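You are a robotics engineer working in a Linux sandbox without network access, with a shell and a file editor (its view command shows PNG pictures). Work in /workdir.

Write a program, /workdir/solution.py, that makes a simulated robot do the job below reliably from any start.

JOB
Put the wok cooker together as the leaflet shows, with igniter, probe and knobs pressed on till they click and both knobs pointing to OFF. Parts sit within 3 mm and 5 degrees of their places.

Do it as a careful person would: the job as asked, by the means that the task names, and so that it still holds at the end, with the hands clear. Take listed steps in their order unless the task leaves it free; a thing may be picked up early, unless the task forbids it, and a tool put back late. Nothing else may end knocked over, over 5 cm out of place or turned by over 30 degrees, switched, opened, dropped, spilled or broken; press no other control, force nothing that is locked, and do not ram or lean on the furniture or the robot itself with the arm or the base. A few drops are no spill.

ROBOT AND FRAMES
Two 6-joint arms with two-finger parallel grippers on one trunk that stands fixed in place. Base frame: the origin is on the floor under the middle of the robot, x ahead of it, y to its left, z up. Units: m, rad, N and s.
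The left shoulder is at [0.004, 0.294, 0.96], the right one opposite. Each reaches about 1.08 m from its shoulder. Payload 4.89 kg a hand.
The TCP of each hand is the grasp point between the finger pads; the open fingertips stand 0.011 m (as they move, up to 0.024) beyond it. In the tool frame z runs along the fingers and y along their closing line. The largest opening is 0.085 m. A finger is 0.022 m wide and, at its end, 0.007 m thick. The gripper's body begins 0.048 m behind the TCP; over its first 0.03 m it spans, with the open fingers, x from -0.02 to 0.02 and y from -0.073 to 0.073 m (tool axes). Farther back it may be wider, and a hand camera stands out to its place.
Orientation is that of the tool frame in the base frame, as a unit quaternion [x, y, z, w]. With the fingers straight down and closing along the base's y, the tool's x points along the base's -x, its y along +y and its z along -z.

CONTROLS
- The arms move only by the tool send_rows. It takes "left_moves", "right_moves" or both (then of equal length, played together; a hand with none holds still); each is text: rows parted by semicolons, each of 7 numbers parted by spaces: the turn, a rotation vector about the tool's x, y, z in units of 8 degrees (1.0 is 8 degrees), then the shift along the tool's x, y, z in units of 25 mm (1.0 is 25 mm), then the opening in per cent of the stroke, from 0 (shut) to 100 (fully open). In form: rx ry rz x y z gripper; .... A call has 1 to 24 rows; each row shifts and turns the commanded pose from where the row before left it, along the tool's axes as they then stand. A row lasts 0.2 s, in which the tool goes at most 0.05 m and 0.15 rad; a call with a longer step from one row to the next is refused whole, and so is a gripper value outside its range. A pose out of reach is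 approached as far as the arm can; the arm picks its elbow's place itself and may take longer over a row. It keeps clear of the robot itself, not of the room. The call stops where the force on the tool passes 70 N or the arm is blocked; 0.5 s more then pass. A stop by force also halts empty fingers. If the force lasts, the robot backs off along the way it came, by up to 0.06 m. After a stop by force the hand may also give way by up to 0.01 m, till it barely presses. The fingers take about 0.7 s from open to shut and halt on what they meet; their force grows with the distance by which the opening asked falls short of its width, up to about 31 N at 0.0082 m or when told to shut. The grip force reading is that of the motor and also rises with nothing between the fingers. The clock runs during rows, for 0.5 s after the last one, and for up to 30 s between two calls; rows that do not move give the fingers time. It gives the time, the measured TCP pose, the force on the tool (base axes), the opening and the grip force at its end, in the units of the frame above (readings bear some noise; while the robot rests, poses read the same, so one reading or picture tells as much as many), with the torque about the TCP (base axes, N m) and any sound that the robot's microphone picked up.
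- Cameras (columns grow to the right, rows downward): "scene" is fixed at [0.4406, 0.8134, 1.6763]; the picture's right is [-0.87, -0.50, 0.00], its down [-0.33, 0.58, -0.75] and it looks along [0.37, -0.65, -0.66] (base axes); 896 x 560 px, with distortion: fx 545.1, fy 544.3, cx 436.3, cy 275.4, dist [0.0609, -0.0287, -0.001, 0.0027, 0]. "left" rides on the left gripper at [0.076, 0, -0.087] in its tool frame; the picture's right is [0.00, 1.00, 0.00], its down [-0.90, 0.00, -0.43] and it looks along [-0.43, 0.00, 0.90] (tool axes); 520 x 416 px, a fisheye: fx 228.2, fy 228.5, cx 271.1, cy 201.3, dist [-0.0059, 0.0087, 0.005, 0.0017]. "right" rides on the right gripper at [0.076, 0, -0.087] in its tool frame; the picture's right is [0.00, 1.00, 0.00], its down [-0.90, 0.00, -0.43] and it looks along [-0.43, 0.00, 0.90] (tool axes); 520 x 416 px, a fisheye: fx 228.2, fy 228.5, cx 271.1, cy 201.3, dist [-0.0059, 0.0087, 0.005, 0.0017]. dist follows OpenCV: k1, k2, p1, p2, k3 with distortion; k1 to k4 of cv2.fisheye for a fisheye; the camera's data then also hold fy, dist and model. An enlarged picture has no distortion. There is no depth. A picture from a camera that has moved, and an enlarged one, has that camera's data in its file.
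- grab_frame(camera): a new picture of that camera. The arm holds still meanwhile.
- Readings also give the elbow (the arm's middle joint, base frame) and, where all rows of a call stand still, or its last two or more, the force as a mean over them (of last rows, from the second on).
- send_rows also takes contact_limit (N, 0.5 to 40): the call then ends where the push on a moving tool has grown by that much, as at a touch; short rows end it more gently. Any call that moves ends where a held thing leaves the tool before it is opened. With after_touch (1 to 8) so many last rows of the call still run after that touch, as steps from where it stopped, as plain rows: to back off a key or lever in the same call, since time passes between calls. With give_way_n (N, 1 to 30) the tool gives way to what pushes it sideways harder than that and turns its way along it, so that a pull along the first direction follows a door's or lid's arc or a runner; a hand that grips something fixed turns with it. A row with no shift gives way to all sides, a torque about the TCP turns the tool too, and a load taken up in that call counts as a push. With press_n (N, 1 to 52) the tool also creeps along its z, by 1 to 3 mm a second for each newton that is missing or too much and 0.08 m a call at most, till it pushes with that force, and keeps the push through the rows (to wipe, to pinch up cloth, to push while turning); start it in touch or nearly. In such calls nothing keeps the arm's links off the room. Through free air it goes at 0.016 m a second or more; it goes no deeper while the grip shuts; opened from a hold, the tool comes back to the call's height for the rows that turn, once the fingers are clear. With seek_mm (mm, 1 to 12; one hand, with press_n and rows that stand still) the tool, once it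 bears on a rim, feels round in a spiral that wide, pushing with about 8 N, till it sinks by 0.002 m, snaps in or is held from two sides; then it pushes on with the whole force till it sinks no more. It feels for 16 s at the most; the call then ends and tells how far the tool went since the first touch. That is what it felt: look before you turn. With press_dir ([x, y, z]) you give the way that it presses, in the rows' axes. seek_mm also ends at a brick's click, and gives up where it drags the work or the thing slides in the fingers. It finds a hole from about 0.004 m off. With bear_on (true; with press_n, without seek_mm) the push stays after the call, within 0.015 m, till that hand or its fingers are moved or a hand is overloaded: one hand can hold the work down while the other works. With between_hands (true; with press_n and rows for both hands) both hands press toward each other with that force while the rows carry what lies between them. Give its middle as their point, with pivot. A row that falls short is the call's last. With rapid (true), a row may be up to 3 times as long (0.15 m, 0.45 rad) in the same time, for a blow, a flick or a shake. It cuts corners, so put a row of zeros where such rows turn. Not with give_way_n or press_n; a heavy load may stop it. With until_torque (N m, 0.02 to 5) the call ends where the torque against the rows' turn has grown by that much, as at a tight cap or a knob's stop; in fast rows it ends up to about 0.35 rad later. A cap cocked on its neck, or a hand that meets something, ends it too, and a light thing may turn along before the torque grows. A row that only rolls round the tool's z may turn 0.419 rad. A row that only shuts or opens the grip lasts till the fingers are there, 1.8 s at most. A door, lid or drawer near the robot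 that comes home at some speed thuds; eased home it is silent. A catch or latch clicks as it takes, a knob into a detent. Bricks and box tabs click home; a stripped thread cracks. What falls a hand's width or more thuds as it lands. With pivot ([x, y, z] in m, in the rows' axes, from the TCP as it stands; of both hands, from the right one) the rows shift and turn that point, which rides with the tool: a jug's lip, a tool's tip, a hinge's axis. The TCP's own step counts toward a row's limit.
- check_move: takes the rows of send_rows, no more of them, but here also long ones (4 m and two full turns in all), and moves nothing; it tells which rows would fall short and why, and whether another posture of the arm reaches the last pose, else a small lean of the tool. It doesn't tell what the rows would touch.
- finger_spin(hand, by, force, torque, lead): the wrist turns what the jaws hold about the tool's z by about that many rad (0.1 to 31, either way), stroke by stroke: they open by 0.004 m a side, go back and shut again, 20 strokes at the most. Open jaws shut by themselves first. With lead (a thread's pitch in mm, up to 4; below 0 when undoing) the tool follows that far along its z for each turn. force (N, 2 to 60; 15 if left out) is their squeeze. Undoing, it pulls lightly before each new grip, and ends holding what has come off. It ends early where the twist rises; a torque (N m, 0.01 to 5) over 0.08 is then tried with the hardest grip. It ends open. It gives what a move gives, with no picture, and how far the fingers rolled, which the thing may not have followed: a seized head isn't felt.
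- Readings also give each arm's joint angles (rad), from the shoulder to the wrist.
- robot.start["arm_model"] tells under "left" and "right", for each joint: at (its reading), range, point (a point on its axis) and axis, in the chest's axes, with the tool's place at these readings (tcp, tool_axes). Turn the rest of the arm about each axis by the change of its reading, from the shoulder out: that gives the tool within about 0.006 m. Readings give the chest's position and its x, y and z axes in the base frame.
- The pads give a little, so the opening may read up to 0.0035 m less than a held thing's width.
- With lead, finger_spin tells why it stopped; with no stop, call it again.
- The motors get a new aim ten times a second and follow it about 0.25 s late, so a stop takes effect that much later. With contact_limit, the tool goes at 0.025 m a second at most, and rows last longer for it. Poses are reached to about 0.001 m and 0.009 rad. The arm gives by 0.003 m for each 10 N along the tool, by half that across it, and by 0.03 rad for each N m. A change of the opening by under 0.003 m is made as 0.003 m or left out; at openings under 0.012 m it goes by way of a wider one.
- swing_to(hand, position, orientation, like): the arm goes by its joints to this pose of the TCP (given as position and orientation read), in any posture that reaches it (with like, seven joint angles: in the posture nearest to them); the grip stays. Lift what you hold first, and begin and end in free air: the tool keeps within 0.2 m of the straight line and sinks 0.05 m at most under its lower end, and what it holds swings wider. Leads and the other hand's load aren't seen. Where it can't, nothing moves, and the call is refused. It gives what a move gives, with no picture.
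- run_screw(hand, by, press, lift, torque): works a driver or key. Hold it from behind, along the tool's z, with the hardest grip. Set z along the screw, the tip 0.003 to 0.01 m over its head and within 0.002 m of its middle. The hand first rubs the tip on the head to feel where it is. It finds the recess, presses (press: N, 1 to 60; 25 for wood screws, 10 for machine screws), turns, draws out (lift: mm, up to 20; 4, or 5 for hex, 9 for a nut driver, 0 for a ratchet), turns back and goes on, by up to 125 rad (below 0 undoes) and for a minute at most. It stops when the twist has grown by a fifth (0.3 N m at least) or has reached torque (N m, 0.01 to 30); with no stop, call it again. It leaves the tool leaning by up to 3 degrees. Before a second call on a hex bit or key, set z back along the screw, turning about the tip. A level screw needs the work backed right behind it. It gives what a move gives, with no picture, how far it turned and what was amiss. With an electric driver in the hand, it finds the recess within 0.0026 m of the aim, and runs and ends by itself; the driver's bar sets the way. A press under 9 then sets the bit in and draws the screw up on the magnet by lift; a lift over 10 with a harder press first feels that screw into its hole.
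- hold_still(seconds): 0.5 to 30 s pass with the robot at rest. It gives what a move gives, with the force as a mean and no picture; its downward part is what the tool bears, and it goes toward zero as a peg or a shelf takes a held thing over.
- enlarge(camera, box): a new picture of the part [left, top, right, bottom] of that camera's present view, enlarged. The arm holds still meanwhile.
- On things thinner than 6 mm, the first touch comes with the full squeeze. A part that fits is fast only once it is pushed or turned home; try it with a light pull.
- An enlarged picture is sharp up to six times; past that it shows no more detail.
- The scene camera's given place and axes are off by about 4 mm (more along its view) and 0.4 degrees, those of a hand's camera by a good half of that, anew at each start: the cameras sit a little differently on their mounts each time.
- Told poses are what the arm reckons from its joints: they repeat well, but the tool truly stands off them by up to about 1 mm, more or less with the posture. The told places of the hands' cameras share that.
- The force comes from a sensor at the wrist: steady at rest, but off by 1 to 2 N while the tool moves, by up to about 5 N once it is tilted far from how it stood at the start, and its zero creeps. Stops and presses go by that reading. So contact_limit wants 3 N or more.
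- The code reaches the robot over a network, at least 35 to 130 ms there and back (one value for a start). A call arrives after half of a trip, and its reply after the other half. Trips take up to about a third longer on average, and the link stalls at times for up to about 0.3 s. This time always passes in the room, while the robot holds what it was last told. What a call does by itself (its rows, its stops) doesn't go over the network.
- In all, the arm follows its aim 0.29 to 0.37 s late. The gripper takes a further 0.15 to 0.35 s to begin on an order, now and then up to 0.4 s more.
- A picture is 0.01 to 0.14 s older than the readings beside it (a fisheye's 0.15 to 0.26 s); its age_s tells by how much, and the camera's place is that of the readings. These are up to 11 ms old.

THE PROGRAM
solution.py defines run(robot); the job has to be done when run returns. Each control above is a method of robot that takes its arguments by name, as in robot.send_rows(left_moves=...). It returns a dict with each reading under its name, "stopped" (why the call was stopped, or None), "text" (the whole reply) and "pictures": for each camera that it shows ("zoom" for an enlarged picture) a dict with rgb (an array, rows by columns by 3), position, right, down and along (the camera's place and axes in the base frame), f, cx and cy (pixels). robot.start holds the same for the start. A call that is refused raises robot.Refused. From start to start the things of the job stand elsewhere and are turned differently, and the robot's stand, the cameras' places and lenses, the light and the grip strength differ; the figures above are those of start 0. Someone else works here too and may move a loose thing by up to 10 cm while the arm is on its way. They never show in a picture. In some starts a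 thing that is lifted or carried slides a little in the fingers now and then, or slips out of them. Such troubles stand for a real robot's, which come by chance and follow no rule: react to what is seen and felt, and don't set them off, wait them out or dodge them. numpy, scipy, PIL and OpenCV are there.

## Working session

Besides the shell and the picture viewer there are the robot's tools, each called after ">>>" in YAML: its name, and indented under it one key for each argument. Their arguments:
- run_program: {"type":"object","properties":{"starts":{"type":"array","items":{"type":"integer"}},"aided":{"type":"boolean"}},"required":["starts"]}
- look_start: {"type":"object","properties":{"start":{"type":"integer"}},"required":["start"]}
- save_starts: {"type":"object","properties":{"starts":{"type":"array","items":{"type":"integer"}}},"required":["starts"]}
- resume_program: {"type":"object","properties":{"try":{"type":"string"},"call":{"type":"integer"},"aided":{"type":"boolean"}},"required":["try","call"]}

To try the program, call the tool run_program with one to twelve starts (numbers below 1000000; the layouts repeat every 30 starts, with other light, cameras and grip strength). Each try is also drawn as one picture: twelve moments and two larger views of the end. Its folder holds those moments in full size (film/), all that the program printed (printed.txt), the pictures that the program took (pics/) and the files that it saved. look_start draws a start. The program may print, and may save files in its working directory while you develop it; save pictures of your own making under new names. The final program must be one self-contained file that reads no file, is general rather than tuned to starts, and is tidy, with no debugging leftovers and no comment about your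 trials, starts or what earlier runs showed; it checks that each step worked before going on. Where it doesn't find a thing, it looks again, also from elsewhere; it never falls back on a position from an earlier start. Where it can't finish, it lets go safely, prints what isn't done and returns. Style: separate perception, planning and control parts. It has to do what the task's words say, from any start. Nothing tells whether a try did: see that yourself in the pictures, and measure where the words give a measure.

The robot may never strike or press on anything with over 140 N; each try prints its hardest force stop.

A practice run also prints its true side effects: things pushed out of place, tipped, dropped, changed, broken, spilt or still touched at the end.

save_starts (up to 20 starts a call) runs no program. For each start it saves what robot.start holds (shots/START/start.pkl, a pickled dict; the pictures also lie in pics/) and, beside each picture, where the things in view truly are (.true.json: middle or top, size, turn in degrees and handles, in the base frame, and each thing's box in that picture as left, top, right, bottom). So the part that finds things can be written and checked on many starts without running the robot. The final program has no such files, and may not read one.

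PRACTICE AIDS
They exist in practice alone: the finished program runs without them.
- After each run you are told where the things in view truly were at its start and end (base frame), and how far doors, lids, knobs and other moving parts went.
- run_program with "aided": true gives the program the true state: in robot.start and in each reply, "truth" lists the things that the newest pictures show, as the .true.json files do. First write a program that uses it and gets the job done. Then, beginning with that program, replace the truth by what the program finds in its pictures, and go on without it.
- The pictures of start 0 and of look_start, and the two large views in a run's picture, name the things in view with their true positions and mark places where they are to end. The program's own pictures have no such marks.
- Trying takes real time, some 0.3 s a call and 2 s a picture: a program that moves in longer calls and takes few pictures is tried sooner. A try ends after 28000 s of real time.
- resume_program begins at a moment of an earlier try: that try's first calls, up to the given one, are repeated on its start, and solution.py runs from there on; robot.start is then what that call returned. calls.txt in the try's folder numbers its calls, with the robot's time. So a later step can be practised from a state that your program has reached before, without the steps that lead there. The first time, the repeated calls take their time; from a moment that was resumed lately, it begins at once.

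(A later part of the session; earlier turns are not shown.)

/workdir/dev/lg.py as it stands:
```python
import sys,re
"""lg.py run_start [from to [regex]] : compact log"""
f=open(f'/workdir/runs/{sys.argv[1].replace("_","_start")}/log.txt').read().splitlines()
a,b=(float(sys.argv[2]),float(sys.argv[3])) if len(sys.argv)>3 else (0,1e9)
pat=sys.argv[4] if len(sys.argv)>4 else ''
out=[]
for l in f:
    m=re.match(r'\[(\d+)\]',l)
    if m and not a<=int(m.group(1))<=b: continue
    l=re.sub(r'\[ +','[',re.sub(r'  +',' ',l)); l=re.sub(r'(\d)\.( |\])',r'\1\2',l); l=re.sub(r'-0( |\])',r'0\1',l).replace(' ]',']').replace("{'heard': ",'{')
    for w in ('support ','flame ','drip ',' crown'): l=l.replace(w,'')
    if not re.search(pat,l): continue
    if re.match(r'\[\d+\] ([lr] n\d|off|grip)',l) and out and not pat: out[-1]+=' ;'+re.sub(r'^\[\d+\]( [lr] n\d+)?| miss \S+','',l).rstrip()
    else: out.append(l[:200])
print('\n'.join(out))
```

>>> run_program:
  starts: [1020,1051,1084,1116,1147,1178,1209,1241,1273,1304,1337,1369]
  aided: true

```text
start 1020: the program ran to its end; ended at 578 s after 287 calls; force stops 0; side effects: none; picture: runs/017_start1020/film.png
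truly, at the start (base frame, m): wok cooker body middle [0.845, 0.038, 0.945], turned -91.0 degrees; drip bowl middle [0.792, 0.445, 0.92], turned -90.0 degrees; large grey crown middle [0.863, 0.25, 0.922], turned 179.0 degrees; small brass crown middle [0.679, 0.241, 0.923], turned -128.0 degrees; black flame ring middle [0.791, -0.187, 0.918], turned -90.0 degrees; black flame cap middle [0.839, -0.307, 0.92], turned -94.0 degrees; wok support finger middle [0.862, -0.402, 0.944], turned 151.0 degrees; wok support finger middle [0.782, -0.388, 0.944], turned -90.0 degrees; wok support finger middle [0.685, -0.365, 0.944], turned -173.0 degrees; wok support finger middle [0.659, -0.273, 0.944], turned -112.0 degrees; white igniter middle [0.808, 0.333, 0.919], turned 148.0 degrees; copper flame probe middle [0.671, 0.404, 0.919], turned 6.0 degrees; black gas knob middle [0.678, -0.142, 0.924], turned -90.0 degrees; black gas knob middle [0.729, -0.293, 0.924], turned 158.0 degrees; large drying board middle [0.77, 0.362, 0.906], turned -90.0 degrees
truly, at the end (base frame, m): wok cooker body middle [0.845, 0.038, 0.945], turned -91.0 degrees; drip bowl middle [0.861, 0.038, 0.97], turned -91.0 degrees; large grey crown middle [0.861, 0.038, 0.984], turned -129.0 degrees; small brass crown middle [0.86, 0.038, 0.99], turned 177.0 degrees; black flame ring middle [0.86, 0.038, 0.994], turned -50.0 degrees; black flame cap middle [0.86, 0.037, 1.002], turned -72.0 degrees; wok support finger middle [0.796, 0.106, 0.994], turned 134.0 degrees; wok support finger middle [0.793, -0.027, 0.994], turned -136.0 degrees; wok support finger middle [0.926, -0.03, 0.994], turned -46.0 degrees; wok support finger middle [0.929, 0.104, 0.994], turned 44.0 degrees; white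 igniter middle [0.861, 0.066, 0.993], turned 132.0 degrees; copper flame probe middle [0.86, 0.009, 0.993], turned -143.0 degrees; black gas knob middle [0.708, 0.001, 0.974], turned -91.0 degrees; black gas knob middle [0.71, 0.081, 0.974], turned -92.0 degrees
truly, parts that move: left pan cupboard door turns from 0 (shut) to 94 (open) degrees: 0 at the start, 0 to 0 on the way, 0 at the end; top drawer unit drawer slides from 0 (shut) to 475 (open) mm: 0 at the start, 0 to 0 on the way, 0 at the end; right pan cupboard door turns from 0 (shut) to 94 (open) degrees: 0 at the start, 0 to 0 on the way, 0 at the end
The cooker is assembled.
clock 578 real 717 cpu 53

start 1051: the program ran to its end; ended at 520 s after 296 calls; force stops 0; side effects: wok igniter on the floor; picture: runs/017_start1051/film.png
truly, at the start (base frame, m): wok cooker body middle [0.715, 0.135, 0.945], turned -90.0 degrees; drip bowl middle [0.669, 0.544, 0.92], turned -155.0 degrees; large grey crown middle [0.671, 0.342, 0.922], turned 102.0 degrees; small brass crown middle [0.504, 0.289, 0.918], turned -161.0 degrees; black flame ring middle [0.644, -0.092, 0.918], turned -87.0 degrees; black flame cap middle [0.501, -0.028, 0.92], turned -49.0 degrees; wok support finger middle [0.678, -0.205, 0.944], turned 23.0 degrees; wok support finger middle [0.645, -0.293, 0.944], turned -87.0 degrees; wok support finger middle [0.566, -0.306, 0.944], turned -62.0 degrees; wok support finger middle [0.724, -0.312, 0.944], turned 110.0 degrees; white igniter middle [0.508, 0.544, 0.919], turned 98.0 degrees; copper flame probe middle [0.542, 0.386, 0.919], turned -133.0 degrees; black gas knob middle [0.505, -0.335, 0.92], turned 12.0 degrees; black gas knob middle [0.533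, -0.122, 0.924], turned -87.0 degrees; small drying board middle [0.613, -0.192, 0.906], turned -87.0 degrees
truly, at the end (base frame, m): wok cooker body middle [0.715, 0.135, 0.945], turned -90.0 degrees; drip bowl middle [0.669, 0.544, 0.92], turned -155.0 degrees; large grey crown middle [0.671, 0.342, 0.922], turned 102.0 degrees; small brass crown middle [0.504, 0.289, 0.918], turned -161.0 degrees; black flame ring middle [0.644, -0.092, 0.918], turned -87.0 degrees; black flame cap middle [0.501, -0.028, 0.92], turned -49.0 degrees; wok support finger middle [0.678, -0.205, 0.944], turned 23.0 degrees; wok support finger middle [0.645, -0.293, 0.944], turned -87.0 degrees; wok support finger middle [0.566, -0.306, 0.944], turned -62.0 degrees; wok support finger middle [0.724, -0.312, 0.944], turned 110.0 degrees; white igniter middle [0.514, 0.418, 0.007], turned -142.0 degrees; copper flame probe middle [0.731, 0.106, 0.993], turned 179.0 degrees; black gas knob middle [0.505, -0.335, 0.92], turned 12.0 degrees; black gas knob middle [0.533, -0.122, 0.924], turned -87.0 degrees; large drying board middle [0.63, 0.464, 0.906], turned -88.0 degrees
Trouble: the igniter is not as it was seen.
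Trouble: a part was not found.
Trouble: a part was not found.
Trouble: a part was not found.
Trouble: a part was not found.
Trouble: a part was not found.
Trouble: a part was not found.
Trouble: a part was not found.
Trouble: a part was not found.
Trouble: a part was not found.
Not done: igniter, drip bowl, brass crown, grey crown, flame cap, flame ring, support finger, support finger, support finger, support finger, knob, knob.
clock 520 real 724 cpu 105

start 1084: the program ran to its end; ended at 626 s after 312 calls; force stops 0; side effects: none; picture: runs/017_start1084/film.png
truly, at the start (base frame, m): wok cooker body middle [0.765, 0.035, 0.945], turned -90.0 degrees; drip bowl middle [0.608, 0.457, 0.92], turned -80.0 degrees; large grey crown middle [0.793, 0.341, 0.922], turned -172.0 degrees; small brass crown middle [0.756, 0.206, 0.923], turned 168.0 degrees; black flame ring middle [0.733, -0.199, 0.918], turned -84.0 degrees; black flame cap middle [0.654, -0.304, 0.92], turned -1.0 degrees; wok support finger middle [0.733, -0.395, 0.944], turned 43.0 degrees; wok support finger middle [0.762, -0.317, 0.944], turned 178.0 degrees; wok support finger middle [0.619, -0.433, 0.944], turned 129.0 degrees; wok support finger middle [0.557, -0.377, 0.944], turned 90.0 degrees; white igniter middle [0.64, 0.17, 0.907], turned -94.0 degrees; copper flame probe middle [0.613, 0.315, 0.919], turned -100.0 degrees; black gas knob middle [0.551, -0.151, 0.924], turned -98.0 degrees; black gas knob middle [0.578, -0.212, 0.924], turned -90.0 degrees; small drying board middle [0.655, -0.285, 0.906], turned -90.0 degrees
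truly, at the end (base frame, m): wok cooker body middle [0.765, 0.035, 0.945], turned -90.0 degrees; drip bowl middle [0.781, 0.035, 0.97], turned -117.0 degrees; large grey crown middle [0.781, 0.035, 0.984], turned 147.0 degrees; small brass crown middle [0.781, 0.035, 0.99], turned 175.0 degrees; black flame ring middle [0.781, 0.035, 0.994], turned -28.0 degrees; black flame cap middle [0.782, 0.035, 1.002], turned 39.0 degrees; wok support finger middle [0.715, 0.101, 0.994], turned 135.0 degrees; wok support finger middle [0.848, -0.031, 0.994], turned -45.0 degrees; wok support finger middle [0.847, 0.102, 0.994], turned 45.0 degrees; wok support finger middle [0.715, -0.032, 0.994], turned -135.0 degrees; white igniter middle [0.781, 0.063, 0.993], turned 178.0 degrees; copper flame probe middle [0.781, 0.006, 0.993], turned -153.0 degrees; black gas knob middle [0.629, 0.075, 0.974], turned -91.0 degrees; black gas knob middle [0.629, -0.005, 0.974], turned -90.0 degrees; large drying board middle [0.67, 0.362, 0.906], turned -90.0 degrees; small drying board middle [0.655, -0.285, 0.906], turned -90.0 degrees
truly, parts that move: left pan cupboard door turns from 0 (shut) to 94 (open) degrees: 0 at the start, 0 to 0 on the way, 0 at the end; top drawer unit drawer slides from 0 (shut) to 475 (open) mm: 0 at the start, 0 to 0 on the way, 0 at the end; right pan cupboard door turns from 0 (shut) to 94 (open) degrees: 0 at the start, 0 to 0 on the way, 0 at the end
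Trouble: no way was found to bring a part to its place.
The cooker is assembled.
clock 626 real 795 cpu 68

start 1116: the program ran to its end; ended at 731 s after 344 calls; force stops 0; side effects: none; picture: runs/017_start1116/film.png
truly, at the start (base frame, m): wok cooker body middle [0.815, 0.185, 0.945], turned -90.0 degrees; drip bowl middle [0.756, 0.599, 0.92], turned -88.0 degrees; large grey crown middle [0.804, 0.43, 0.922], turned 108.0 degrees; small brass crown middle [0.657, 0.44, 0.923], turned -54.0 degrees; black flame ring middle [0.708, -0.045, 0.918], turned -93.0 degrees; black flame cap middle [0.588, -0.061, 0.913], turned -62.0 degrees; wok support finger middle [0.86, -0.31, 0.91], turned -110.0 degrees; wok support finger middle [0.73, -0.255, 0.944], turned 79.0 degrees; wok support finger middle [0.678, -0.238, 0.944], turned -90.0 degrees; wok support finger middle [0.632, -0.209, 0.944], turned 80.0 degrees; white igniter middle [0.614, 0.345, 0.907], turned -177.0 degrees; copper flame probe middle [0.606, 0.367, 0.907], turned -35.0 degrees; black gas knob middle [0.794, -0.206, 0.924], turned -65.0 degrees; black gas knob middle [0.711, -0.158, 0.924], turned 165.0 degrees; small drying board middle [0.705, -0.135, 0.906], turned -90.0 degrees
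truly, at the end (base frame, m): wok cooker body middle [0.815, 0.185, 0.945], turned -90.0 degrees; drip bowl middle [0.832, 0.186, 0.97], turned -118.0 degrees; large grey crown middle [0.832, 0.185, 0.984], turned 45.0 degrees; small brass crown middle [0.831, 0.184, 0.99], turned -115.0 degrees; black flame ring middle [0.831, 0.184, 0.994], turned -112.0 degrees; black flame cap middle [0.831, 0.184, 1.002], turned 3.0 degrees; wok support finger middle [0.765, 0.251, 0.994], turned 135.0 degrees; wok support finger middle [0.764, 0.119, 0.994], turned -135.0 degrees; wok support finger middle [0.897, 0.118, 0.994], turned -45.0 degrees; wok support finger middle [0.897, 0.251, 0.994], turned 45.0 degrees; white igniter middle [0.831, 0.214, 0.993], turned 160.0 degrees; copper flame probe middle [0.831, 0.157, 0.993], turned -160.0 degrees; black gas knob middle [0.679, 0.145, 0.974], turned -90.0 degrees; black gas knob middle [0.679, 0.225, 0.974], turned -90.0 degrees
truly, parts that move: left pan cupboard door turns from 0 (shut) to 94 (open) degrees: 0 at the start, 0 to 0 on the way, 0 at the end; right pan cupboard door turns from 0 (shut) to 94 (open) degrees: 0 at the start, 0 to 0 on the way, 0 at the end; top drawer unit drawer slides from 0 (shut) to 475 (open) mm: 0 at the start, 0 to 0 on the way, 0 at the end
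Trouble: the fingers met something at the flame probe.
The cooker is assembled.
clock 731 real 919 cpu 66

start 1147: the program ran to its end; ended at 617 s after 297 calls; force stops 0; side effects: none; picture: runs/017_start1147/film.png
truly, at the start (base frame, m): wok cooker body middle [0.815, 0.185, 0.945], turned -90.0 degrees; drip bowl middle [0.837, 0.609, 0.92], turned -119.0 degrees; large grey crown middle [0.768, 0.407, 0.922], turned -90.0 degrees; small brass crown middle [0.67, 0.383, 0.923], turned 95.0 degrees; black flame ring middle [0.728, -0.03, 0.918], turned -90.0 degrees; black flame cap middle [0.761, -0.132, 0.92], turned -161.0 degrees; wok support finger middle [0.587, -0.093, 0.944], turned 54.0 degrees; wok support finger middle [0.677, -0.223, 0.944], turned 150.0 degrees; wok support finger middle [0.684, -0.36, 0.921], turned 109.0 degrees; wok support finger middle [0.611, -0.231, 0.944], turned -90.0 degrees; white igniter middle [0.652, 0.499, 0.919], turned 50.0 degrees; copper flame probe middle [0.626, 0.368, 0.919], turned 108.0 degrees; black gas knob middle [0.675, -0.151, 0.924], turned 172.0 degrees; black gas knob middle [0.626, 0.007, 0.924], turned -95.0 degrees; small drying board middle [0.692, -0.128, 0.906], turned -90.0 degrees
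truly, at the end (base frame, m): wok cooker body middle [0.812, 0.187, 0.945], turned -89.0 degrees; drip bowl middle [0.829, 0.188, 0.97], turned -153.0 degrees; large grey crown middle [0.828, 0.187, 0.984], turned -147.0 degrees; small brass crown middle [0.828, 0.187, 0.99], turned 20.0 degrees; black flame ring middle [0.829, 0.188, 0.994], turned -116.0 degrees; black flame cap middle [0.829, 0.187, 1.002], turned 175.0 degrees; wok support finger middle [0.896, 0.121, 0.994], turned -45.0 degrees; wok support finger middle [0.762, 0.119, 0.994], turned -134.0 degrees; wok support finger middle [0.761, 0.252, 0.994], turned 135.0 degrees; wok support finger middle [0.894, 0.254, 0.994], turned 45.0 degrees; white igniter middle [0.827, 0.215, 0.993], turned 76.0 degrees; copper flame probe middle [0.828, 0.158, 0.993], turned -2.0 degrees; black gas knob middle [0.676, 0.145, 0.974], turned -90.0 degrees; black gas knob middle [0.675, 0.225, 0.974], turned -90.0 degrees; large drying board middle [0.72, 0.512, 0.906], turned -90.0 degrees
truly, parts that move: left pan cupboard door turns from 0 (shut) to 94 (open) degrees: 0 at the start, 0 to 0 on the way, 0 at the end; top drawer unit drawer slides from 0 (shut) to 475 (open) mm: 0 at the start, 0 to 0 on the way, 0 at the end; right pan cupboard door turns from 0 (shut) to 94 (open) degrees: 0 at the start, 0 to 0 on the way, 0 at the end
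The cooker is assembled.
clock 616 real 766 cpu 57

start 1178: the program ran to its end; ended at 665 s after 336 calls; force stops 0; side effects: none; picture: runs/017_start1178/film.png
truly, at the start (base frame, m): wok cooker body middle [0.897, 0.234, 0.945], turned -91.0 degrees; drip bowl middle [0.926, 0.629, 0.92], turned 98.0 degrees; large grey crown middle [0.894, 0.455, 0.922], turned -93.0 degrees; small brass crown middle [0.741, 0.443, 0.923], turned -124.0 degrees; black flame ring middle [0.842, 0.008, 0.918], turned -90.0 degrees; black flame cap middle [0.734, -0.087, 0.92], turned -90.0 degrees; wok support finger middle [0.858, -0.193, 0.944], turned -6.0 degrees; wok support finger middle [0.835, -0.114, 0.944], turned -105.0 degrees; wok support finger middle [0.779, -0.193, 0.944], turned -90.0 degrees; wok support finger middle [0.725, -0.193, 0.944], turned -90.0 degrees; white igniter middle [0.775, 0.545, 0.919], turned -69.0 degrees; copper flame probe middle [0.764, 0.577, 0.919], turned 143.0 degrees; black gas knob middle [0.729, 0.053, 0.924], turned -90.0 degrees; black gas knob middle [0.729, -0.017, 0.924], turned -90.0 degrees
truly, at the end (base frame, m): wok cooker body middle [0.897, 0.234, 0.945], turned -91.0 degrees; drip bowl middle [0.913, 0.233, 0.97], turned 72.0 degrees; large grey crown middle [0.913, 0.234, 0.984], turned -53.0 degrees; small brass crown middle [0.913, 0.234, 0.99], turned 175.0 degrees; black flame ring middle [0.913, 0.235, 0.994], turned -100.0 degrees; black flame cap middle [0.913, 0.235, 1.002], turned -108.0 degrees; wok support finger middle [0.846, 0.167, 0.994], turned -136.0 degrees; wok support finger middle [0.847, 0.302, 0.994], turned 134.0 degrees; wok support finger middle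 [0.979, 0.166, 0.994], turned -45.0 degrees; wok support finger middle [0.98, 0.299, 0.994], turned 44.0 degrees; white igniter middle [0.913, 0.262, 0.993], turned 177.0 degrees; copper flame probe middle [0.913, 0.205, 0.993], turned -158.0 degrees; black gas knob middle [0.762, 0.275, 0.974], turned -91.0 degrees; black gas knob middle [0.761, 0.195, 0.974], turned -91.0 degrees
truly, parts that move: top drawer unit drawer slides from 0 (shut) to 475 (open) mm: 0 at the start, 0 to 0 on the way, 0 at the end; right pan cupboard door turns from 0 (shut) to 94 (open) degrees: 0 at the start, 0 to 0 on the way, 0 at the end
Trouble: the right arm stopped on its way: stopped in row 7 (right hand): the held thing left the tool; the commanded pose is now the measured one.
Trouble: the right arm stopped on its way: stopped in row 6 (right hand): the held thing left the tool; the commanded pose is now the measured one.
The cooker is assembled.
clock 665 real 830 cpu 67

start 1209: the program ran to its end; ended at 581 s after 283 calls; force stops 0; side effects: none; picture: runs/017_start1209/film.png
truly, at the start (base frame, m): wok cooker body middle [0.815, 0.135, 0.945], turned -90.0 degrees; drip bowl middle [0.742, 0.545, 0.92], turned -90.0 degrees; large grey crown middle [0.768, 0.357, 0.922], turned -90.0 degrees; small brass crown middle [0.589, 0.326, 0.918], turned 74.0 degrees; black flame ring middle [0.802, -0.074, 0.918], turned -83.0 degrees; black flame cap middle [0.643, -0.354, 0.92], turned -135.0 degrees; wok support finger middle [0.786, -0.288, 0.944], turned -90.0 degrees; wok support finger middle [0.724, -0.365, 0.944], turned 115.0 degrees; wok support finger middle [0.722, -0.184, 0.944], turned -13.0 degrees; wok support finger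 middle [0.612, -0.265, 0.944], turned 104.0 degrees; white igniter middle [0.708, 0.437, 0.919], turned -145.0 degrees; copper flame probe middle [0.636, 0.515, 0.919], turned -163.0 degrees; black gas knob middle [0.628, -0.042, 0.924], turned -90.0 degrees; black gas knob middle [0.695, -0.252, 0.924], turned 120.0 degrees; small drying board middle [0.705, -0.185, 0.906], turned -90.0 degrees; large drying board middle [0.72, 0.462, 0.906], turned -90.0 degrees
truly, at the end (base frame, m): wok cooker body middle [0.815, 0.135, 0.945], turned -90.0 degrees; drip bowl middle [0.832, 0.134, 0.97], turned -120.0 degrees; large grey crown middle [0.832, 0.134, 0.984], turned -160.0 degrees; small brass crown middle [0.832, 0.135, 0.99], turned 13.0 degrees; black flame ring middle [0.833, 0.135, 0.994], turned -43.0 degrees; black flame cap middle [0.832, 0.135, 1.002], turned -118.0 degrees; wok support finger middle [0.765, 0.201, 0.994], turned 135.0 degrees; wok support finger middle [0.765, 0.069, 0.994], turned -135.0 degrees; wok support finger middle [0.897, 0.068, 0.994], turned -45.0 degrees; wok support finger middle [0.898, 0.201, 0.994], turned 45.0 degrees; white igniter middle [0.831, 0.163, 0.993], turned 169.0 degrees; copper flame probe middle [0.831, 0.106, 0.993], turned -91.0 degrees; black gas knob middle [0.679, 0.175, 0.974], turned -91.0 degrees; black gas knob middle [0.679, 0.095, 0.974], turned -90.0 degrees; large drying board middle [0.72, 0.462, 0.906], turned -90.0 degrees
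truly, parts that move: left pan cupboard door turns from 0 (shut) to 94 (open) degrees: 0 at the start, 0 to 0 on the way, 0 at the end; top drawer unit drawer slides from 0 (shut) to 475 (open) mm: 0 at the start, 0 to 0 on the way, 0 at the end; right pan cupboard door turns from 0 (shut) to 94 (open) degrees: 0 at the start, 0 to 0 on the way, 0 at the end
The cooker is assembled.
clock 581 real 742 cpu 54

start 1241: the program ran to its end; ended at 646 s after 297 calls; force stops 0; side effects: none; picture: runs/017_start1241/film.png
truly, at the start (base frame, m): wok cooker body middle [0.778, 0.183, 0.945], turned 93.0 degrees; drip bowl middle [0.742, 0.595, 0.92], turned -90.0 degrees; large grey crown middle [0.768, 0.407, 0.922], turned -90.0 degrees; small brass crown middle [0.591, 0.601, 0.919], turned -29.0 degrees; black flame ring middle [0.741, -0.037, 0.918], turned -90.0 degrees; black flame cap middle [0.644, -0.153, 0.92], turned -65.0 degrees; wok support finger middle [0.783, -0.364, 0.909], turned 167.0 degrees; wok support finger middle [0.732, -0.238, 0.944], turned -90.0 degrees; wok support finger middle [0.679, -0.271, 0.944], turned -70.0 degrees; wok support finger middle [0.612, -0.274, 0.944], turned -70.0 degrees; white igniter middle [0.658, 0.404, 0.919], turned 13.0 degrees; copper flame probe middle [0.833, 0.485, 0.919], turned 104.0 degrees; black gas knob middle [0.589, -0.047, 0.919], turned -109.0 degrees; black gas knob middle [0.734, -0.156, 0.924], turned -29.0 degrees; small drying board middle [0.705, -0.135, 0.906], turned -90.0 degrees
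truly, at the end (base frame, m): wok cooker body middle [0.778, 0.182, 0.945], turned 93.0 degrees; drip bowl middle [0.762, 0.181, 0.97], turned -124.0 degrees; large grey crown middle [0.762, 0.182, 0.984], turned -150.0 degrees; small brass crown middle [0.762, 0.182, 0.99], turned -90.0 degrees; black flame ring middle [0.762, 0.182, 0.994], turned -100.0 degrees; black flame cap middle [0.763, 0.182, 1.002], turned -83.0 degrees; wok support finger middle [0.692, 0.245, 0.994], turned 138.0 degrees; wok support finger middle [0.699, 0.112, 0.994], turned -132.0 degrees; wok support finger middle [0.825, 0.25, 0.994], turned 48.0 degrees; wok support finger middle [0.832, 0.119, 0.994], turned -42.0 degrees; white igniter middle [0.763, 0.153, 0.993], turned -123.0 degrees; copper flame probe middle [0.76, 0.21, 0.993], turned 171.0 degrees; black gas knob middle [0.911, 0.229, 0.974], turned 92.0 degrees; black gas knob middle [0.915, 0.149, 0.974], turned 89.0 degrees; large drying board middle [0.72, 0.512, 0.906], turned -90.0 degrees
truly, parts that move: left pan cupboard door turns from 0 (shut) to 94 (open) degrees: 0 at the start, 0 to 0 on the way, 0 at the end; top drawer unit drawer slides from 0 (shut) to 475 (open) mm: 0 at the start, 0 to 0 on the way, 0 at the end; right pan cupboard door turns from 0 (shut) to 94 (open) degrees: 0 at the start, 0 to 0 on the way, 0 at the end
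The cooker is assembled.
clock 646 real 833 cpu 56

start 1273: the program ran to its end; ended at 729 s after 343 calls; force stops 0; side effects: none; picture: runs/017_start1273/film.png
truly, at the start (base frame, m): wok cooker body middle [0.715, 0.085, 0.945], turned -90.0 degrees; drip bowl middle [0.679, 0.495, 0.92], turned -89.0 degrees; large grey crown middle [0.729, 0.308, 0.922], turned 128.0 degrees; small brass crown middle [0.529, 0.471, 0.919], turned 51.0 degrees; black flame ring middle [0.641, -0.137, 0.918], turned -90.0 degrees; black flame cap middle [0.527, -0.223, 0.92], turned 115.0 degrees; wok support finger middle [0.689, -0.383, 0.944], turned -91.0 degrees; wok support finger middle [0.609, -0.465, 0.909], turned 18.0 degrees; wok support finger middle [0.616, -0.249, 0.944], turned 168.0 degrees; wok support finger middle [0.776, -0.275, 0.912], turned 102.0 degrees; white igniter middle [0.578, 0.243, 0.919], turned 143.0 degrees; copper flame probe middle [0.608, 0.249, 0.919], turned 95.0 degrees; black gas knob middle [0.513, -0.297, 0.924], turned 111.0 degrees; black gas knob middle [0.616, -0.339, 0.924], turned 110.0 degrees; small drying board middle [0.605, -0.235, 0.906], turned -90.0 degrees; large drying board middle [0.659, 0.411, 0.906], turned -89.0 degrees
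truly, at the end (base frame, m): wok cooker body middle [0.715, 0.085, 0.945], turned -90.0 degrees; drip bowl middle [0.73, 0.085, 0.97], turned -124.0 degrees; large grey crown middle [0.731, 0.085, 0.984], turned 98.0 degrees; small brass crown middle [0.73, 0.085, 0.99], turned -15.0 degrees; black flame ring middle [0.73, 0.085, 0.994], turned -10.0 degrees; black flame cap middle [0.73, 0.085, 1.002], turned 146.0 degrees; wok support finger middle [0.797, 0.151, 0.994], turned 46.0 degrees; wok support finger middle [0.664, 0.019, 0.994], turned -135.0 degrees; wok support finger middle [0.797, 0.018, 0.994], turned -44.0 degrees; wok support finger middle [0.665, 0.151, 0.994], turned 134.0 degrees; white igniter middle [0.731, 0.113, 0.993], turned -160.0 degrees; copper flame probe middle [0.731, 0.056, 0.993], turned -120.0 degrees; black gas knob middle [0.579, 0.125, 0.974], turned -91.0 degrees; black gas knob middle [0.579, 0.045, 0.974], turned -89.0 degrees; large drying board middle [0.659, 0.411, 0.906], turned -89.0 degrees; small drying board middle [0.605, -0.235, 0.906], turned -90.0 degrees
truly, parts that move: right pan cupboard door turns from 0 (shut) to 94 (open) degrees: 0 at the start, 0 to 0 on the way, 0 at the end; left pan cupboard door turns from 0 (shut) to 94 (open) degrees: 0 at the start, 0 to 0 on the way, 0 at the end; top drawer unit drawer slides from 0 (shut) to 475 (open) mm: 0 at the start, 0 to 0 on the way, 0 at the end
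Trouble: the flame probe is not as it was seen.
The cooker is assembled.
clock 729 real 948 cpu 64

start 1304: the program ran to its end; ended at 686 s after 307 calls; force stops 0; side effects: none; picture: runs/017_start1304/film.png
truly, at the start (base frame, m): wok cooker body middle [0.765, 0.135, 0.945], turned -90.0 degrees; drip bowl middle [0.74, 0.559, 0.92], turned -22.0 degrees; large grey crown middle [0.775, 0.344, 0.922], turned 101.0 degrees; small brass crown middle [0.589, 0.314, 0.923], turned 95.0 degrees; black flame ring middle [0.691, -0.087, 0.918], turned -90.0 degrees; black flame cap middle [0.554, -0.115, 0.92], turned -76.0 degrees; wok support finger middle [0.76, -0.299, 0.944], turned 138.0 degrees; wok support finger middle [0.682, -0.288, 0.944], turned -90.0 degrees; wok support finger middle [0.803, -0.242, 0.911], turned 47.0 degrees; wok support finger middle [0.621, -0.326, 0.944], turned 133.0 degrees; white igniter middle [0.605, 0.592, 0.919], turned -21.0 degrees; copper flame probe middle [0.676, 0.287, 0.919], turned 106.0 degrees; black gas knob middle [0.637, -0.2, 0.924], turned -174.0 degrees; black gas knob middle [0.539, -0.038, 0.92], turned 30.0 degrees; small drying board middle [0.655, -0.185, 0.906], turned -90.0 degrees
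truly, at the end (base frame, m): wok cooker body middle [0.765, 0.135, 0.945], turned -90.0 degrees; drip bowl middle [0.781, 0.135, 0.97], turned -56.0 degrees; large grey crown middle [0.781, 0.136, 0.984], turned 16.0 degrees; small brass crown middle [0.781, 0.136, 0.99], turned 54.0 degrees; black flame ring middle [0.78, 0.136, 0.994], turned -101.0 degrees; black flame cap middle [0.781, 0.135, 1.002], turned -40.0 degrees; wok support finger middle [0.715, 0.201, 0.994], turned 135.0 degrees; wok support finger middle [0.847, 0.201, 0.994], turned 45.0 degrees; wok support finger middle [0.715, 0.069, 0.994], turned -135.0 degrees; wok support finger middle [0.848, 0.068, 0.994], turned -45.0 degrees; white igniter middle [0.781, 0.163, 0.993], turned -163.0 degrees; copper flame probe middle [0.781, 0.106, 0.993], turned -76.0 degrees; black gas knob middle [0.629, 0.175, 0.974], turned -90.0 degrees; black gas knob middle [0.629, 0.095, 0.974], turned -91.0 degrees; large drying board middle [0.67, 0.462, 0.906], turned -90.0 degrees
truly, parts that move: top drawer unit drawer slides from 0 (shut) to 475 (open) mm: 0 at the start, 0 to 0 on the way, 0 at the end
The cooker is assembled.
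clock 686 real 832 cpu 58

start 1337: the program ran to its end; ended at 1244 s after 537 calls; force stops 0; side effects: none; picture: runs/017_start1337/film.png
truly, at the start (base frame, m): wok cooker body middle [0.715, 0.185, 0.945], turned -90.0 degrees; drip bowl middle [0.677, 0.583, 0.92], turned -79.0 degrees; large grey crown middle [0.668, 0.407, 0.922], turned -90.0 degrees; small brass crown middle [0.576, 0.347, 0.923], turned 74.0 degrees; black flame ring middle [0.678, -0.09, 0.918], turned 18.0 degrees; black flame cap middle [0.554, -0.145, 0.92], turned 34.0 degrees; wok support finger middle [0.67, -0.302, 0.944], turned 22.0 degrees; wok support finger middle [0.671, 0.022, 0.944], turned -11.0 degrees; wok support finger middle [0.578, -0.238, 0.944], turned -90.0 degrees; wok support finger middle [0.525, -0.27, 0.944], turned -77.0 degrees; white igniter middle [0.48, 0.446, 0.907], turned 26.0 degrees; copper flame probe middle [0.542, 0.405, 0.919], turned -38.0 degrees; black gas knob middle [0.489, -0.145, 0.92], turned -5.0 degrees; black gas knob middle [0.528, -0.062, 0.924], turned -90.0 degrees; small drying board middle [0.605, -0.135, 0.906], turned -90.0 degrees; large drying board middle [0.62, 0.512, 0.906], turned -90.0 degrees
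truly, at the end (base frame, m): wok cooker body middle [0.715, 0.185, 0.945], turned -90.0 degrees; drip bowl middle [0.73, 0.185, 0.97], turned -112.0 degrees; large grey crown middle [0.73, 0.185, 0.984], turned -158.0 degrees; small brass crown middle [0.73, 0.185, 0.99], turned -49.0 degrees; black flame ring middle [0.73, 0.185, 0.994], turned 13.0 degrees; black flame cap middle [0.731, 0.184, 1.002], turned 38.0 degrees; wok support finger middle [0.74, -0.119, 0.916], turned 107.0 degrees; wok support finger middle [0.671, 0.022, 0.944], turned -11.0 degrees; wok support finger middle [0.797, 0.119, 0.994], turned -45.0 degrees; wok support finger middle [0.797, 0.252, 0.994], turned 45.0 degrees; white igniter middle [0.731, 0.213, 0.993], turned -90.0 degrees; copper flame probe middle [0.731, 0.156, 0.993], turned -106.0 degrees; black gas knob middle [0.489, -0.145, 0.92], turned -5.0 degrees; black gas knob middle [0.528, -0.062, 0.924], turned -90.0 degrees; large drying board middle [0.62, 0.512, 0.906], turned -90.0 degrees
truly, parts that move: left pan cupboard door turns from 0 (shut) to 94 (open) degrees: 0 at the start, 0 to 0 on the way, 0 at the end; top drawer unit drawer slides from 0 (shut) to 475 (open) mm: 0 at the start, 0 to 0 on the way, 0 at the end
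Trouble: the right arm stopped on its way: stopped in row 16 (right hand): the held thing left the tool; the commanded pose is now the measured one.
Trouble: a part was not found.
Trouble: a part was not found.
Trouble: a part was not found.
Trouble: a part was not found.
Trouble: a part was not found.
Trouble: a part was not found.
Trouble: a part was not found.
Trouble: a part was not found.
Trouble: a part was not found.
Trouble: a part was not found.
Trouble: a part was not found.
Trouble: a part was not found.
Trouble: a part was not found.
Trouble: a part was not found.
Trouble: a part was not found.
Trouble: a part was not found.
Trouble: a part was not found.
Trouble: a part was not found.
Trouble: a part was not found.
Not done: support finger, support finger, knob, knob.
clock 1244 real 1558 cpu 425

start 1369: the program ran to its end; ended at 594 s after 281 calls; force stops 0; side effects: none; picture: runs/017_start1369/film.png
truly, at the start (base frame, m): wok cooker body middle [0.915, 0.085, 0.945], turned -90.0 degrees; drip bowl middle [0.924, 0.522, 0.92], turned 180.0 degrees; large grey crown middle [0.883, 0.319, 0.922], turned -171.0 degrees; small brass crown middle [0.705, 0.296, 0.923], turned 97.0 degrees; black flame ring middle [0.883, -0.142, 0.918], turned -179.0 degrees; black flame cap middle [0.721, -0.239, 0.92], turned -91.0 degrees; wok support finger middle [0.895, -0.418, 0.944], turned 104.0 degrees; wok support finger middle [0.818, -0.346, 0.944], turned -91.0 degrees; wok support finger middle [0.707, -0.181, 0.944], turned 170.0 degrees; wok support finger middle [0.707, -0.315, 0.944], turned -122.0 degrees; white igniter middle [0.784, 0.244, 0.919], turned 138.0 degrees; copper flame probe middle [0.734, 0.498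, 0.919], turned 151.0 degrees; black gas knob middle [0.794, -0.245, 0.924], turned -156.0 degrees; black gas knob middle [0.702, -0.401, 0.924], turned -92.0 degrees; small drying board middle [0.792, -0.243, 0.906], turned -91.0 degrees
truly, at the end (base frame, m): wok cooker body middle [0.915, 0.085, 0.945], turned -90.0 degrees; drip bowl middle [0.931, 0.085, 0.97], turned 174.0 degrees; large grey crown middle [0.931, 0.085, 0.984], turned 141.0 degrees; small brass crown middle [0.93, 0.085, 0.99], turned 38.0 degrees; black flame ring middle [0.931, 0.085, 0.994], turned -154.0 degrees; black flame cap middle [0.93, 0.085, 1.002], turned -38.0 degrees; wok support finger middle [0.864, 0.151, 0.994], turned 135.0 degrees; wok support finger middle [0.865, 0.018, 0.994], turned -135.0 degrees; wok support finger middle [0.998, 0.151, 0.994], turned 45.0 degrees; wok support finger middle [0.997, 0.018, 0.994], turned -45.0 degrees; white igniter middle [0.931, 0.113, 0.993], turned 137.0 degrees; copper flame probe middle [0.931, 0.056, 0.993], turned -162.0 degrees; black gas knob middle [0.779, 0.125, 0.974], turned -91.0 degrees; black gas knob middle [0.779, 0.045, 0.974], turned -90.0 degrees
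truly, parts that move: left pan cupboard door turns from 0 (shut) to 94 (open) degrees: 0 at the start, 0 to 0 on the way, 0 at the end; top drawer unit drawer slides from 0 (shut) to 475 (open) mm: 0 at the start, 0 to 0 on the way, 0 at the end
The cooker is assembled.
clock 594 real 746 cpu 59
```

```bash
cd /workdir; ls; wc -l src/*.py; ls runs 2>/dev/null | tail -20
```

```text
dev
pics
runs
shots
solution.py
src
start0
    20 src/00_head.py
   333 src/10_geometry.py
   106 src/20_models.py
    46 src/25_colours.py
   131 src/27_kinds.py
   234 src/30_edges.py
   374 src/35_scene.py
   108 src/37_tracking.py
   422 src/40_planning.py
   166 src/50_control.py
   402 src/60_job.py
  2342 total
015_start25
015_start26
015_start28
015_start29
016_start16
016_start2
016_start23
016_start25
017_start1020
017_start1051
017_start1084
017_start1116
017_start1147
017_start1178
017_start1209
017_start1241
017_start1273
017_start1304
017_start1337
017_start1369
```

```bash
cd /workdir; python3 dev/lg.py 017_1337 0 2000 '.' | cut -c1-220 | head -250
```

```text
[7] #3 cooker: c0.62 s0.65 n1228 | [1.1 -0.2 0.7] t0
[23] #9 right: knob 1.56 [0.489 -0.145 0.918] t29 | knob 1.55 [0.528 -0.062 0.922] t3 | finger 1.54 [0.578 -0.238 0.943] t0 | cap 1.48 [0.554 -0.145 0.919] t0 | finger 1.44 [0.671 -0.303 0.943] t0 | f
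[40] #13 inspect: 
[64] #19 left: 1.53 [0.576 0.347 0.922] t0 | 1.25 [0.668 0.407 0.921] t0 | igniter 1.25 [0.479 0.447 0.906] t90 | probe 1.17 [0.542 0.405 0.918] t90 | bowl 1.15 [0.676 0.583 0.919] t0
[75] #23 inspect: igniter 1.13 [0.479 0.447 0.906] t90
[83] #27 inspect: probe 1.04 [0.542 0.405 0.919] t90
[97] #33 comb: finger 0.78 [0.671 0.022 0.944] t0
[117] #37 inspect: 
[135] #41 inspect: 
[162] #47 comb: finger 0.73 [0.818 0.009 0.908] t92
[185] #51 inspect: 
[214] #57 comb: 
[235] #62 comb: 
[245] #66 comb: 
[257] #70 comb: finger 0.76 [0.632 0.05 0.937] t106
[268] #74 inspect: 
[283] #78 comb: finger 0.74 [0.721 -0.123 0.932] t0
[297] #82 inspect: 
[315] #87 comb: 
[327] #91 comb: finger 0.75 [0.615 0.322 0.936] t108
[338] #95 inspect: 
[351] #99 inspect: 
[366] #103 comb: 
[377] #107 comb: 
[394] #113 comb: finger 0.77 [0.671 0.022 0.943] t0
[414] #117 inspect: 
[433] #121 inspect: 
[459] #127 comb: 
[484] #132 comb: 
[504] #137 comb: 
[514] #141 comb: 
[526] #145 comb: finger 0.76 [0.639 0.05 0.938] t109
[538] #149 inspect: 
[553] #153 comb: finger 0.71 [0.726 -0.093 0.924] t48
[567] #157 inspect: 
[585] #162 comb: finger 0.71 [0.633 0.318 0.937] t100
[597] #166 inspect: 
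[610] #170 comb: finger 0.78 [0.779 0.34 0.908] t89
[622] #174 inspect: 
[635] #178 inspect: 
[647] #182 inspect: 
[662] #186 comb: 
[672] #190 comb: 
[690] #196 comb: finger 0.79 [0.671 0.022 0.944] t0
[709] #200 inspect: 
[728] #204 inspect: 
[754] #210 comb: 
[778] #215 comb: 
[799] #220 comb: 
[810] #224 comb: 
[821] #228 comb: finger 0.81 [0.631 0.05 0.937] t105
[833] #232 inspect: 
[848] #236 comb: finger 0.74 [0.72 -0.11 0.934] t0
[861] #240 inspect: 
[880] #245 comb: finger 0.73 [0.635 0.318 0.939] t100
[892] #249 inspect: 
[905] #253 comb: 
[917] #257 comb: 
[928] #261 comb: 
[928] == probe right cost 1.1 tilt 45/45 gap 7 grip 14
[941] #265 pick probe: c0.63 s0.49 n142 mv[0.5 -0.7 0.2] tn[0 0 -0.3] | [-0.2 0.5 -0.1] t90
[946] grip 14.0 reads 14.1
[953] #271 held probe: c0.71 s0.57 n94 mv[0 -0.3 0] tn[0.3 -0.7 0.3] | [0.4 -0.1 -0.2] t2
[953] #272 assembly: c0.56 s0.57 n625 mv[0.2 0.3 0.9] tn[0.2 0 0.1] | [0.9 -0.5 -0.2] t0
[958] r n16 9 miss 16.2 F[0 0 0] w13.5 touch 
[958] off [0.3 -0.1 11.2]
[966] r n5 seek miss 11.8 F[0 0 2] w13.5 sank {'snap'}
[966] off [-0.3 -1.4 -0.5]
[970] == igniter left cost 1.6 tilt 45/45 gap 3 grip 15
[980] #281 pick igniter: c0.63 s0.49 n142 mv[-0.1 0.6 -0.2] tn[0.1 0.1 0.1] | [1 -1.4 1] t90
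[985] grip 14.0 reads 13.5
[993] #288 held igniter: c0.74 s0.56 n89 mv[-0.4 0 -1.9] tn[-0.1 -0.2 0] | [-0.4 0 -0.1] t2
[993] #289 assembly: c0.61 s0.63 n814 mv[0.9 0 0.6] tn[-0.1 0 -0.2] | [0.3 -0.1 0.1] t0
[998] l n16 9 miss 15.3 F[-4 0 -3] w13.5 touch 
[998] off [-0.6 0.1 10.3]
[1016] l n5 seek miss 10.0 F[0 -7 6] w13.5 
[1016] off [-1.4 0.5 0.3]
[1017] l n2 miss 3.4 F[2 -6 11] w13.5 
[1017] off press [2 -5 14] z3.3
[1018] l n1 miss 4.5 F[1 -4 12] w13.5 {'snap'}
[1018] off press [1 -3 15] z2.4
[1022] l n4 miss 3.8 F[0 -1 -3] w20.4 
[1027] #300 cooker check: c0.00 s0.00 n0 mv[0 0 0] tn[0 0 0] | [1.1 -0.2 0.7] t0
[1027] #301 check igniter: c0.75 s0.60 n283 mv[0 0.1 0.4] tn[0.3 0 0] | [0.3 -0.8 0.5] t0
[1027] #302 check probe: c0.81 s0.73 n285 mv[0.2 -0.2 0.3] tn[0.6 0.3 0] | [0.1 -0.5 0.6] t1
[1027] == bowl left cost 0.4 tilt 0/0 gap 7 grip 0
[1032] #304 pick bowl: c0.68 s0.60 n478 mv[0.9 0.1 0.3] tn[0 -0.2 0] | [-0.1 -0.5 1.1] t0
[1039] grip 3.8 reads 3.6
[1044] #310 held bowl: c0.56 s0.57 n339 mv[-1.1 -0.3 -0.8] tn[0.6 -0.3 -0.6] | [0.1 -0.6 0.3] t1
[1044] #311 assembly: c0.67 s0.68 n854 mv[0 -0.1 -0.3] tn[0.1 0 0] | [1.1 -0.1 1] t0
[1050] l n16 9 miss 4.9 F[0 0 0] w3.6 touch 
[1050] off [-0.3 0 -0.1]
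[1050] off [-0.3 0 -0.1]
[1058] #318 cooker check: c0.00 s0.00 n0 mv[0 0 0] tn[0 0 0] | [1.1 -0.2 0.7] t0
[1058] #319 check bowl: c0.63 s0.59 n1027 mv[-0.7 -0.3 -0.1] tn[-0.1 -0.3 0] | [0 0.1 1] t0
[1058] == grey left cost 0.0 tilt 0/0 gap 7 grip 1
[1063] #321 pick grey: c0.70 s0.73 n315 mv[-0.1 0.4 -0.1] tn[0.3 -0.3 0] | [0.3 -0.8 1] t0
[1069] grip 20.4 reads 20.1
[1074] #327 held grey: c0.68 s0.71 n205 mv[-0.5 0.6 0.3] tn[0.2 0 0.4] | [-0.1 -0.6 1] t1
[1074] #328 assembly: c0.59 s0.59 n757 mv[-0.1 0.2 0.1] tn[0 0.1 0.1] | [1.3 -0.4 0.7] t0
[1079] l n11 9 miss 5.0 F[0 0 0] w20.1 touch 
[1079] off [0 -0.2 0]
[1079] off [0 -0.2 0]
[1082] == brass left cost 0.1 tilt 0/0 gap 7 grip 1
[1087] #334 pick brass: c0.64 s0.62 n261 mv[-0.5 1.1 0.3] tn[0.5 -0.4 -0.3] | [0.4 -1 0.9] t0
[1093] grip 38.0 reads 38.1
[1099] #340 held brass: c0.72 s0.73 n205 mv[0.4 -0.5 -0.1] tn[0.1 -0.2 0] | [0.1 0 1] t1
[1099] #341 assembly: c0.57 s0.55 n808 mv[-0.5 0.4 0.4] tn[0.2 0.1 0.2] | [1.6 -0.6 0.3] t0
[1106] l n16 9 miss 4.8 F[0 0 1] w38.1 touch 
[1106] off [0.5 -0.3 -0.2]
[1106] off [0.5 -0.3 -0.2]
[1114] #348 cooker check: c0.00 s0.00 n0 mv[0 0 0] tn[0 0 0] | [1.1 -0.2 0.7] t0
[1114] #349 check brass: c0.76 s0.79 n455 mv[0 0.1 -0.7] tn[0 -0.7 0] | [-0.5 -0.5 1.7] t0
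[1114] #350 check grey: c0.70 s0.74 n662 mv[-0.1 -0.3 -0.6] tn[0 -0.2 0] | [0.4 0.1 1.5] t0
[1114] == ring left cost 0.0 tilt 0/0 gap 7 grip 1
[1119] #352 pick ring: c0.59 s0.53 n297 mv[-0.4 0.7 0.6] tn[-0.1 -0.3 0] | [0.2 -0.7 1] t0
[1125] grip 22.9 reads 22.8
[1130] #358 held ring: c0.82 s0.73 n200 mv[0.7 -0.4 0.6] tn[0.2 -0.1 -0.5] | [0.7 -0.7 0.5] t0
[1130] #359 assembly: c0.65 s0.61 n839 mv[-0.5 0.1 -0.2] tn[-0.1 -0.2 0.1] | [1.6 -0.3 0.9] t0
[1135] l n12 9 miss 7.1 F[0 -1 -2] w22.8 touch 
[1135] off [-0.1 -0.2 2.1]
[1135] off [-0.1 -0.2 2.1]
[1137] == cap left cost 0.7 tilt 0/0 gap 7 grip 22
[1140] #365 pick cap: c0.87 s0.76 n154 mv[-0.3 0 0.7] tn[0 0 0] | [0.2 0 0.7] t0
[1146] grip 39.0 reads 38.4
[1151] #371 held cap: c0.68 s0.62 n119 mv[-0.3 0.4 -2.1] tn[1 1 0] | [0.8 -1.4 -0.6] t0
[1151] #372 assembly: c0.56 s0.54 n966 mv[-0.5 -0.2 -0.6] tn[-0.1 -0.1 0.2] | [1.6 0 1.3] t0
[1156] l n12 9 miss 7.4 F[0 0 0] w38.4 touch 
[1156] off [0.3 0.3 2.3]
[1156] off [0.3 0.3 2.3]
[1164] #379 cooker check: c0.00 s0.00 n0 mv[0 0 0] tn[0 0 0] | [1.1 -0.2 0.7] t0
[1164] #380 check cap: c0.75 s0.75 n316 mv[0.1 -0.4 0] tn[-0.1 -0.2 0] | [0.2 -0.8 0.8] t0
[1164] #381 check ring: c0.67 s0.67 n770 mv[-1.1 0 0.2] tn[0 0.3 0] | [0.5 -0.2 1.2] t0
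[1164] == finger left cost 0.5 tilt 0/0 gap 7 grip 12
[1170] #383 pick finger: c0.71 s0.67 n194 mv[0 2 1] tn[0.1 -0.1 0] | [-0.2 -1.6 0.1] t0
[1176] grip 12.0 reads 12.0
[1181] #389 held finger: c0.79 s0.77 n127 mv[0.7 -0.7 0] tn[0.1 -0.1 -0.1] | [0.9 -2.1 0.3] t0
[1181] #390 assembly: c0.71 s0.57 n95 mv[-0.3 1.1 0.2] tn[0 0 0] | [1.4 -1.3 0.6] t0
[1186] l n14 9 miss 5.8 F[0 -1 -2] w12.0 touch 
[1186] off [-0.2 -0.5 0.8]
[1186] off [-0.2 -0.5 0.8]
[1189] == finger left cost 0.5 tilt 0/0 gap 7 grip 12
[1193] #396 pick finger: c0.52 s0.50 n193 mv[0.1 1.8 0.7] tn[0 -0.2 0] | [-0.4 -1.9 0.5] t0
[1199] grip 12.0 reads 12.0
[1209] #403 held finger: c0.76 s0.74 n133 mv[0.7 0.8 -6.5] tn[1 -0.7 -0.1] | [1.7 -1.1 0.5] t2
[1209] #404 assembly: c0.30 s0.72 n91 mv[-0.8 0.7 -0.2] tn[0 0 0.1] | [1.9 -0.9 1] t0
[1215] l n14 9 miss 6.0 F[0 0 -2] w12.0 touch 
[1215] off [0.7 -0.1 1]
[1215] off [0.7 -0.1 1]
[1218] == finger right cost 0.3 tilt 0/0 gap 7 grip 12
[1228] #411 pick finger: c0.51 s0.47 n194 mv[-0.6 1.6 0.6] tn[0.3 0 0] | [-0.4 -0.9 0.6] t0
[1234] grip 12.0 reads 12.0
[1239] r n24 miss 169.0 F[1 0 0] w0.0 stopped in row 16 (right hand): the held thing left the tool; the commanded pose is now the measured one {'thud'}
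[1240] !! Trouble: the right arm stopped on its way: stopped in row 16 (right hand): the held thing left the tool; the commanded pose is now the measured one.
[1240] !! Trouble: a part was not found.
[1240] !! Trouble: a part was not found.
[1240] !! Trouble: a part was not found.
[1240] !! Trouble: a part was not found.
[1240] !! Trouble: a part was not found.
[1240] !! Trouble: a part was not found.
[1240] !! Trouble: a part was not found.
[1240] !! Trouble: a part was not found.
[1240] !! Trouble: a part was not found.
[1240] !! Trouble: a part was not found.
[1240] !! Trouble: a part was not found.
[1240] !! Trouble: a part was not found.
[1240] !! Trouble: a part was not found.
[1240] !! Trouble: a part was not found.
[1240] !! Trouble: a part was not found.
[1240] !! Trouble: a part was not found.
[1240] !! Trouble: a part was not found.
[1240] !! Trouble: a part was not found.
[1240] !! Trouble: a part was not found.
[1244] !! Not done: finger, finger, knob, knob.
```

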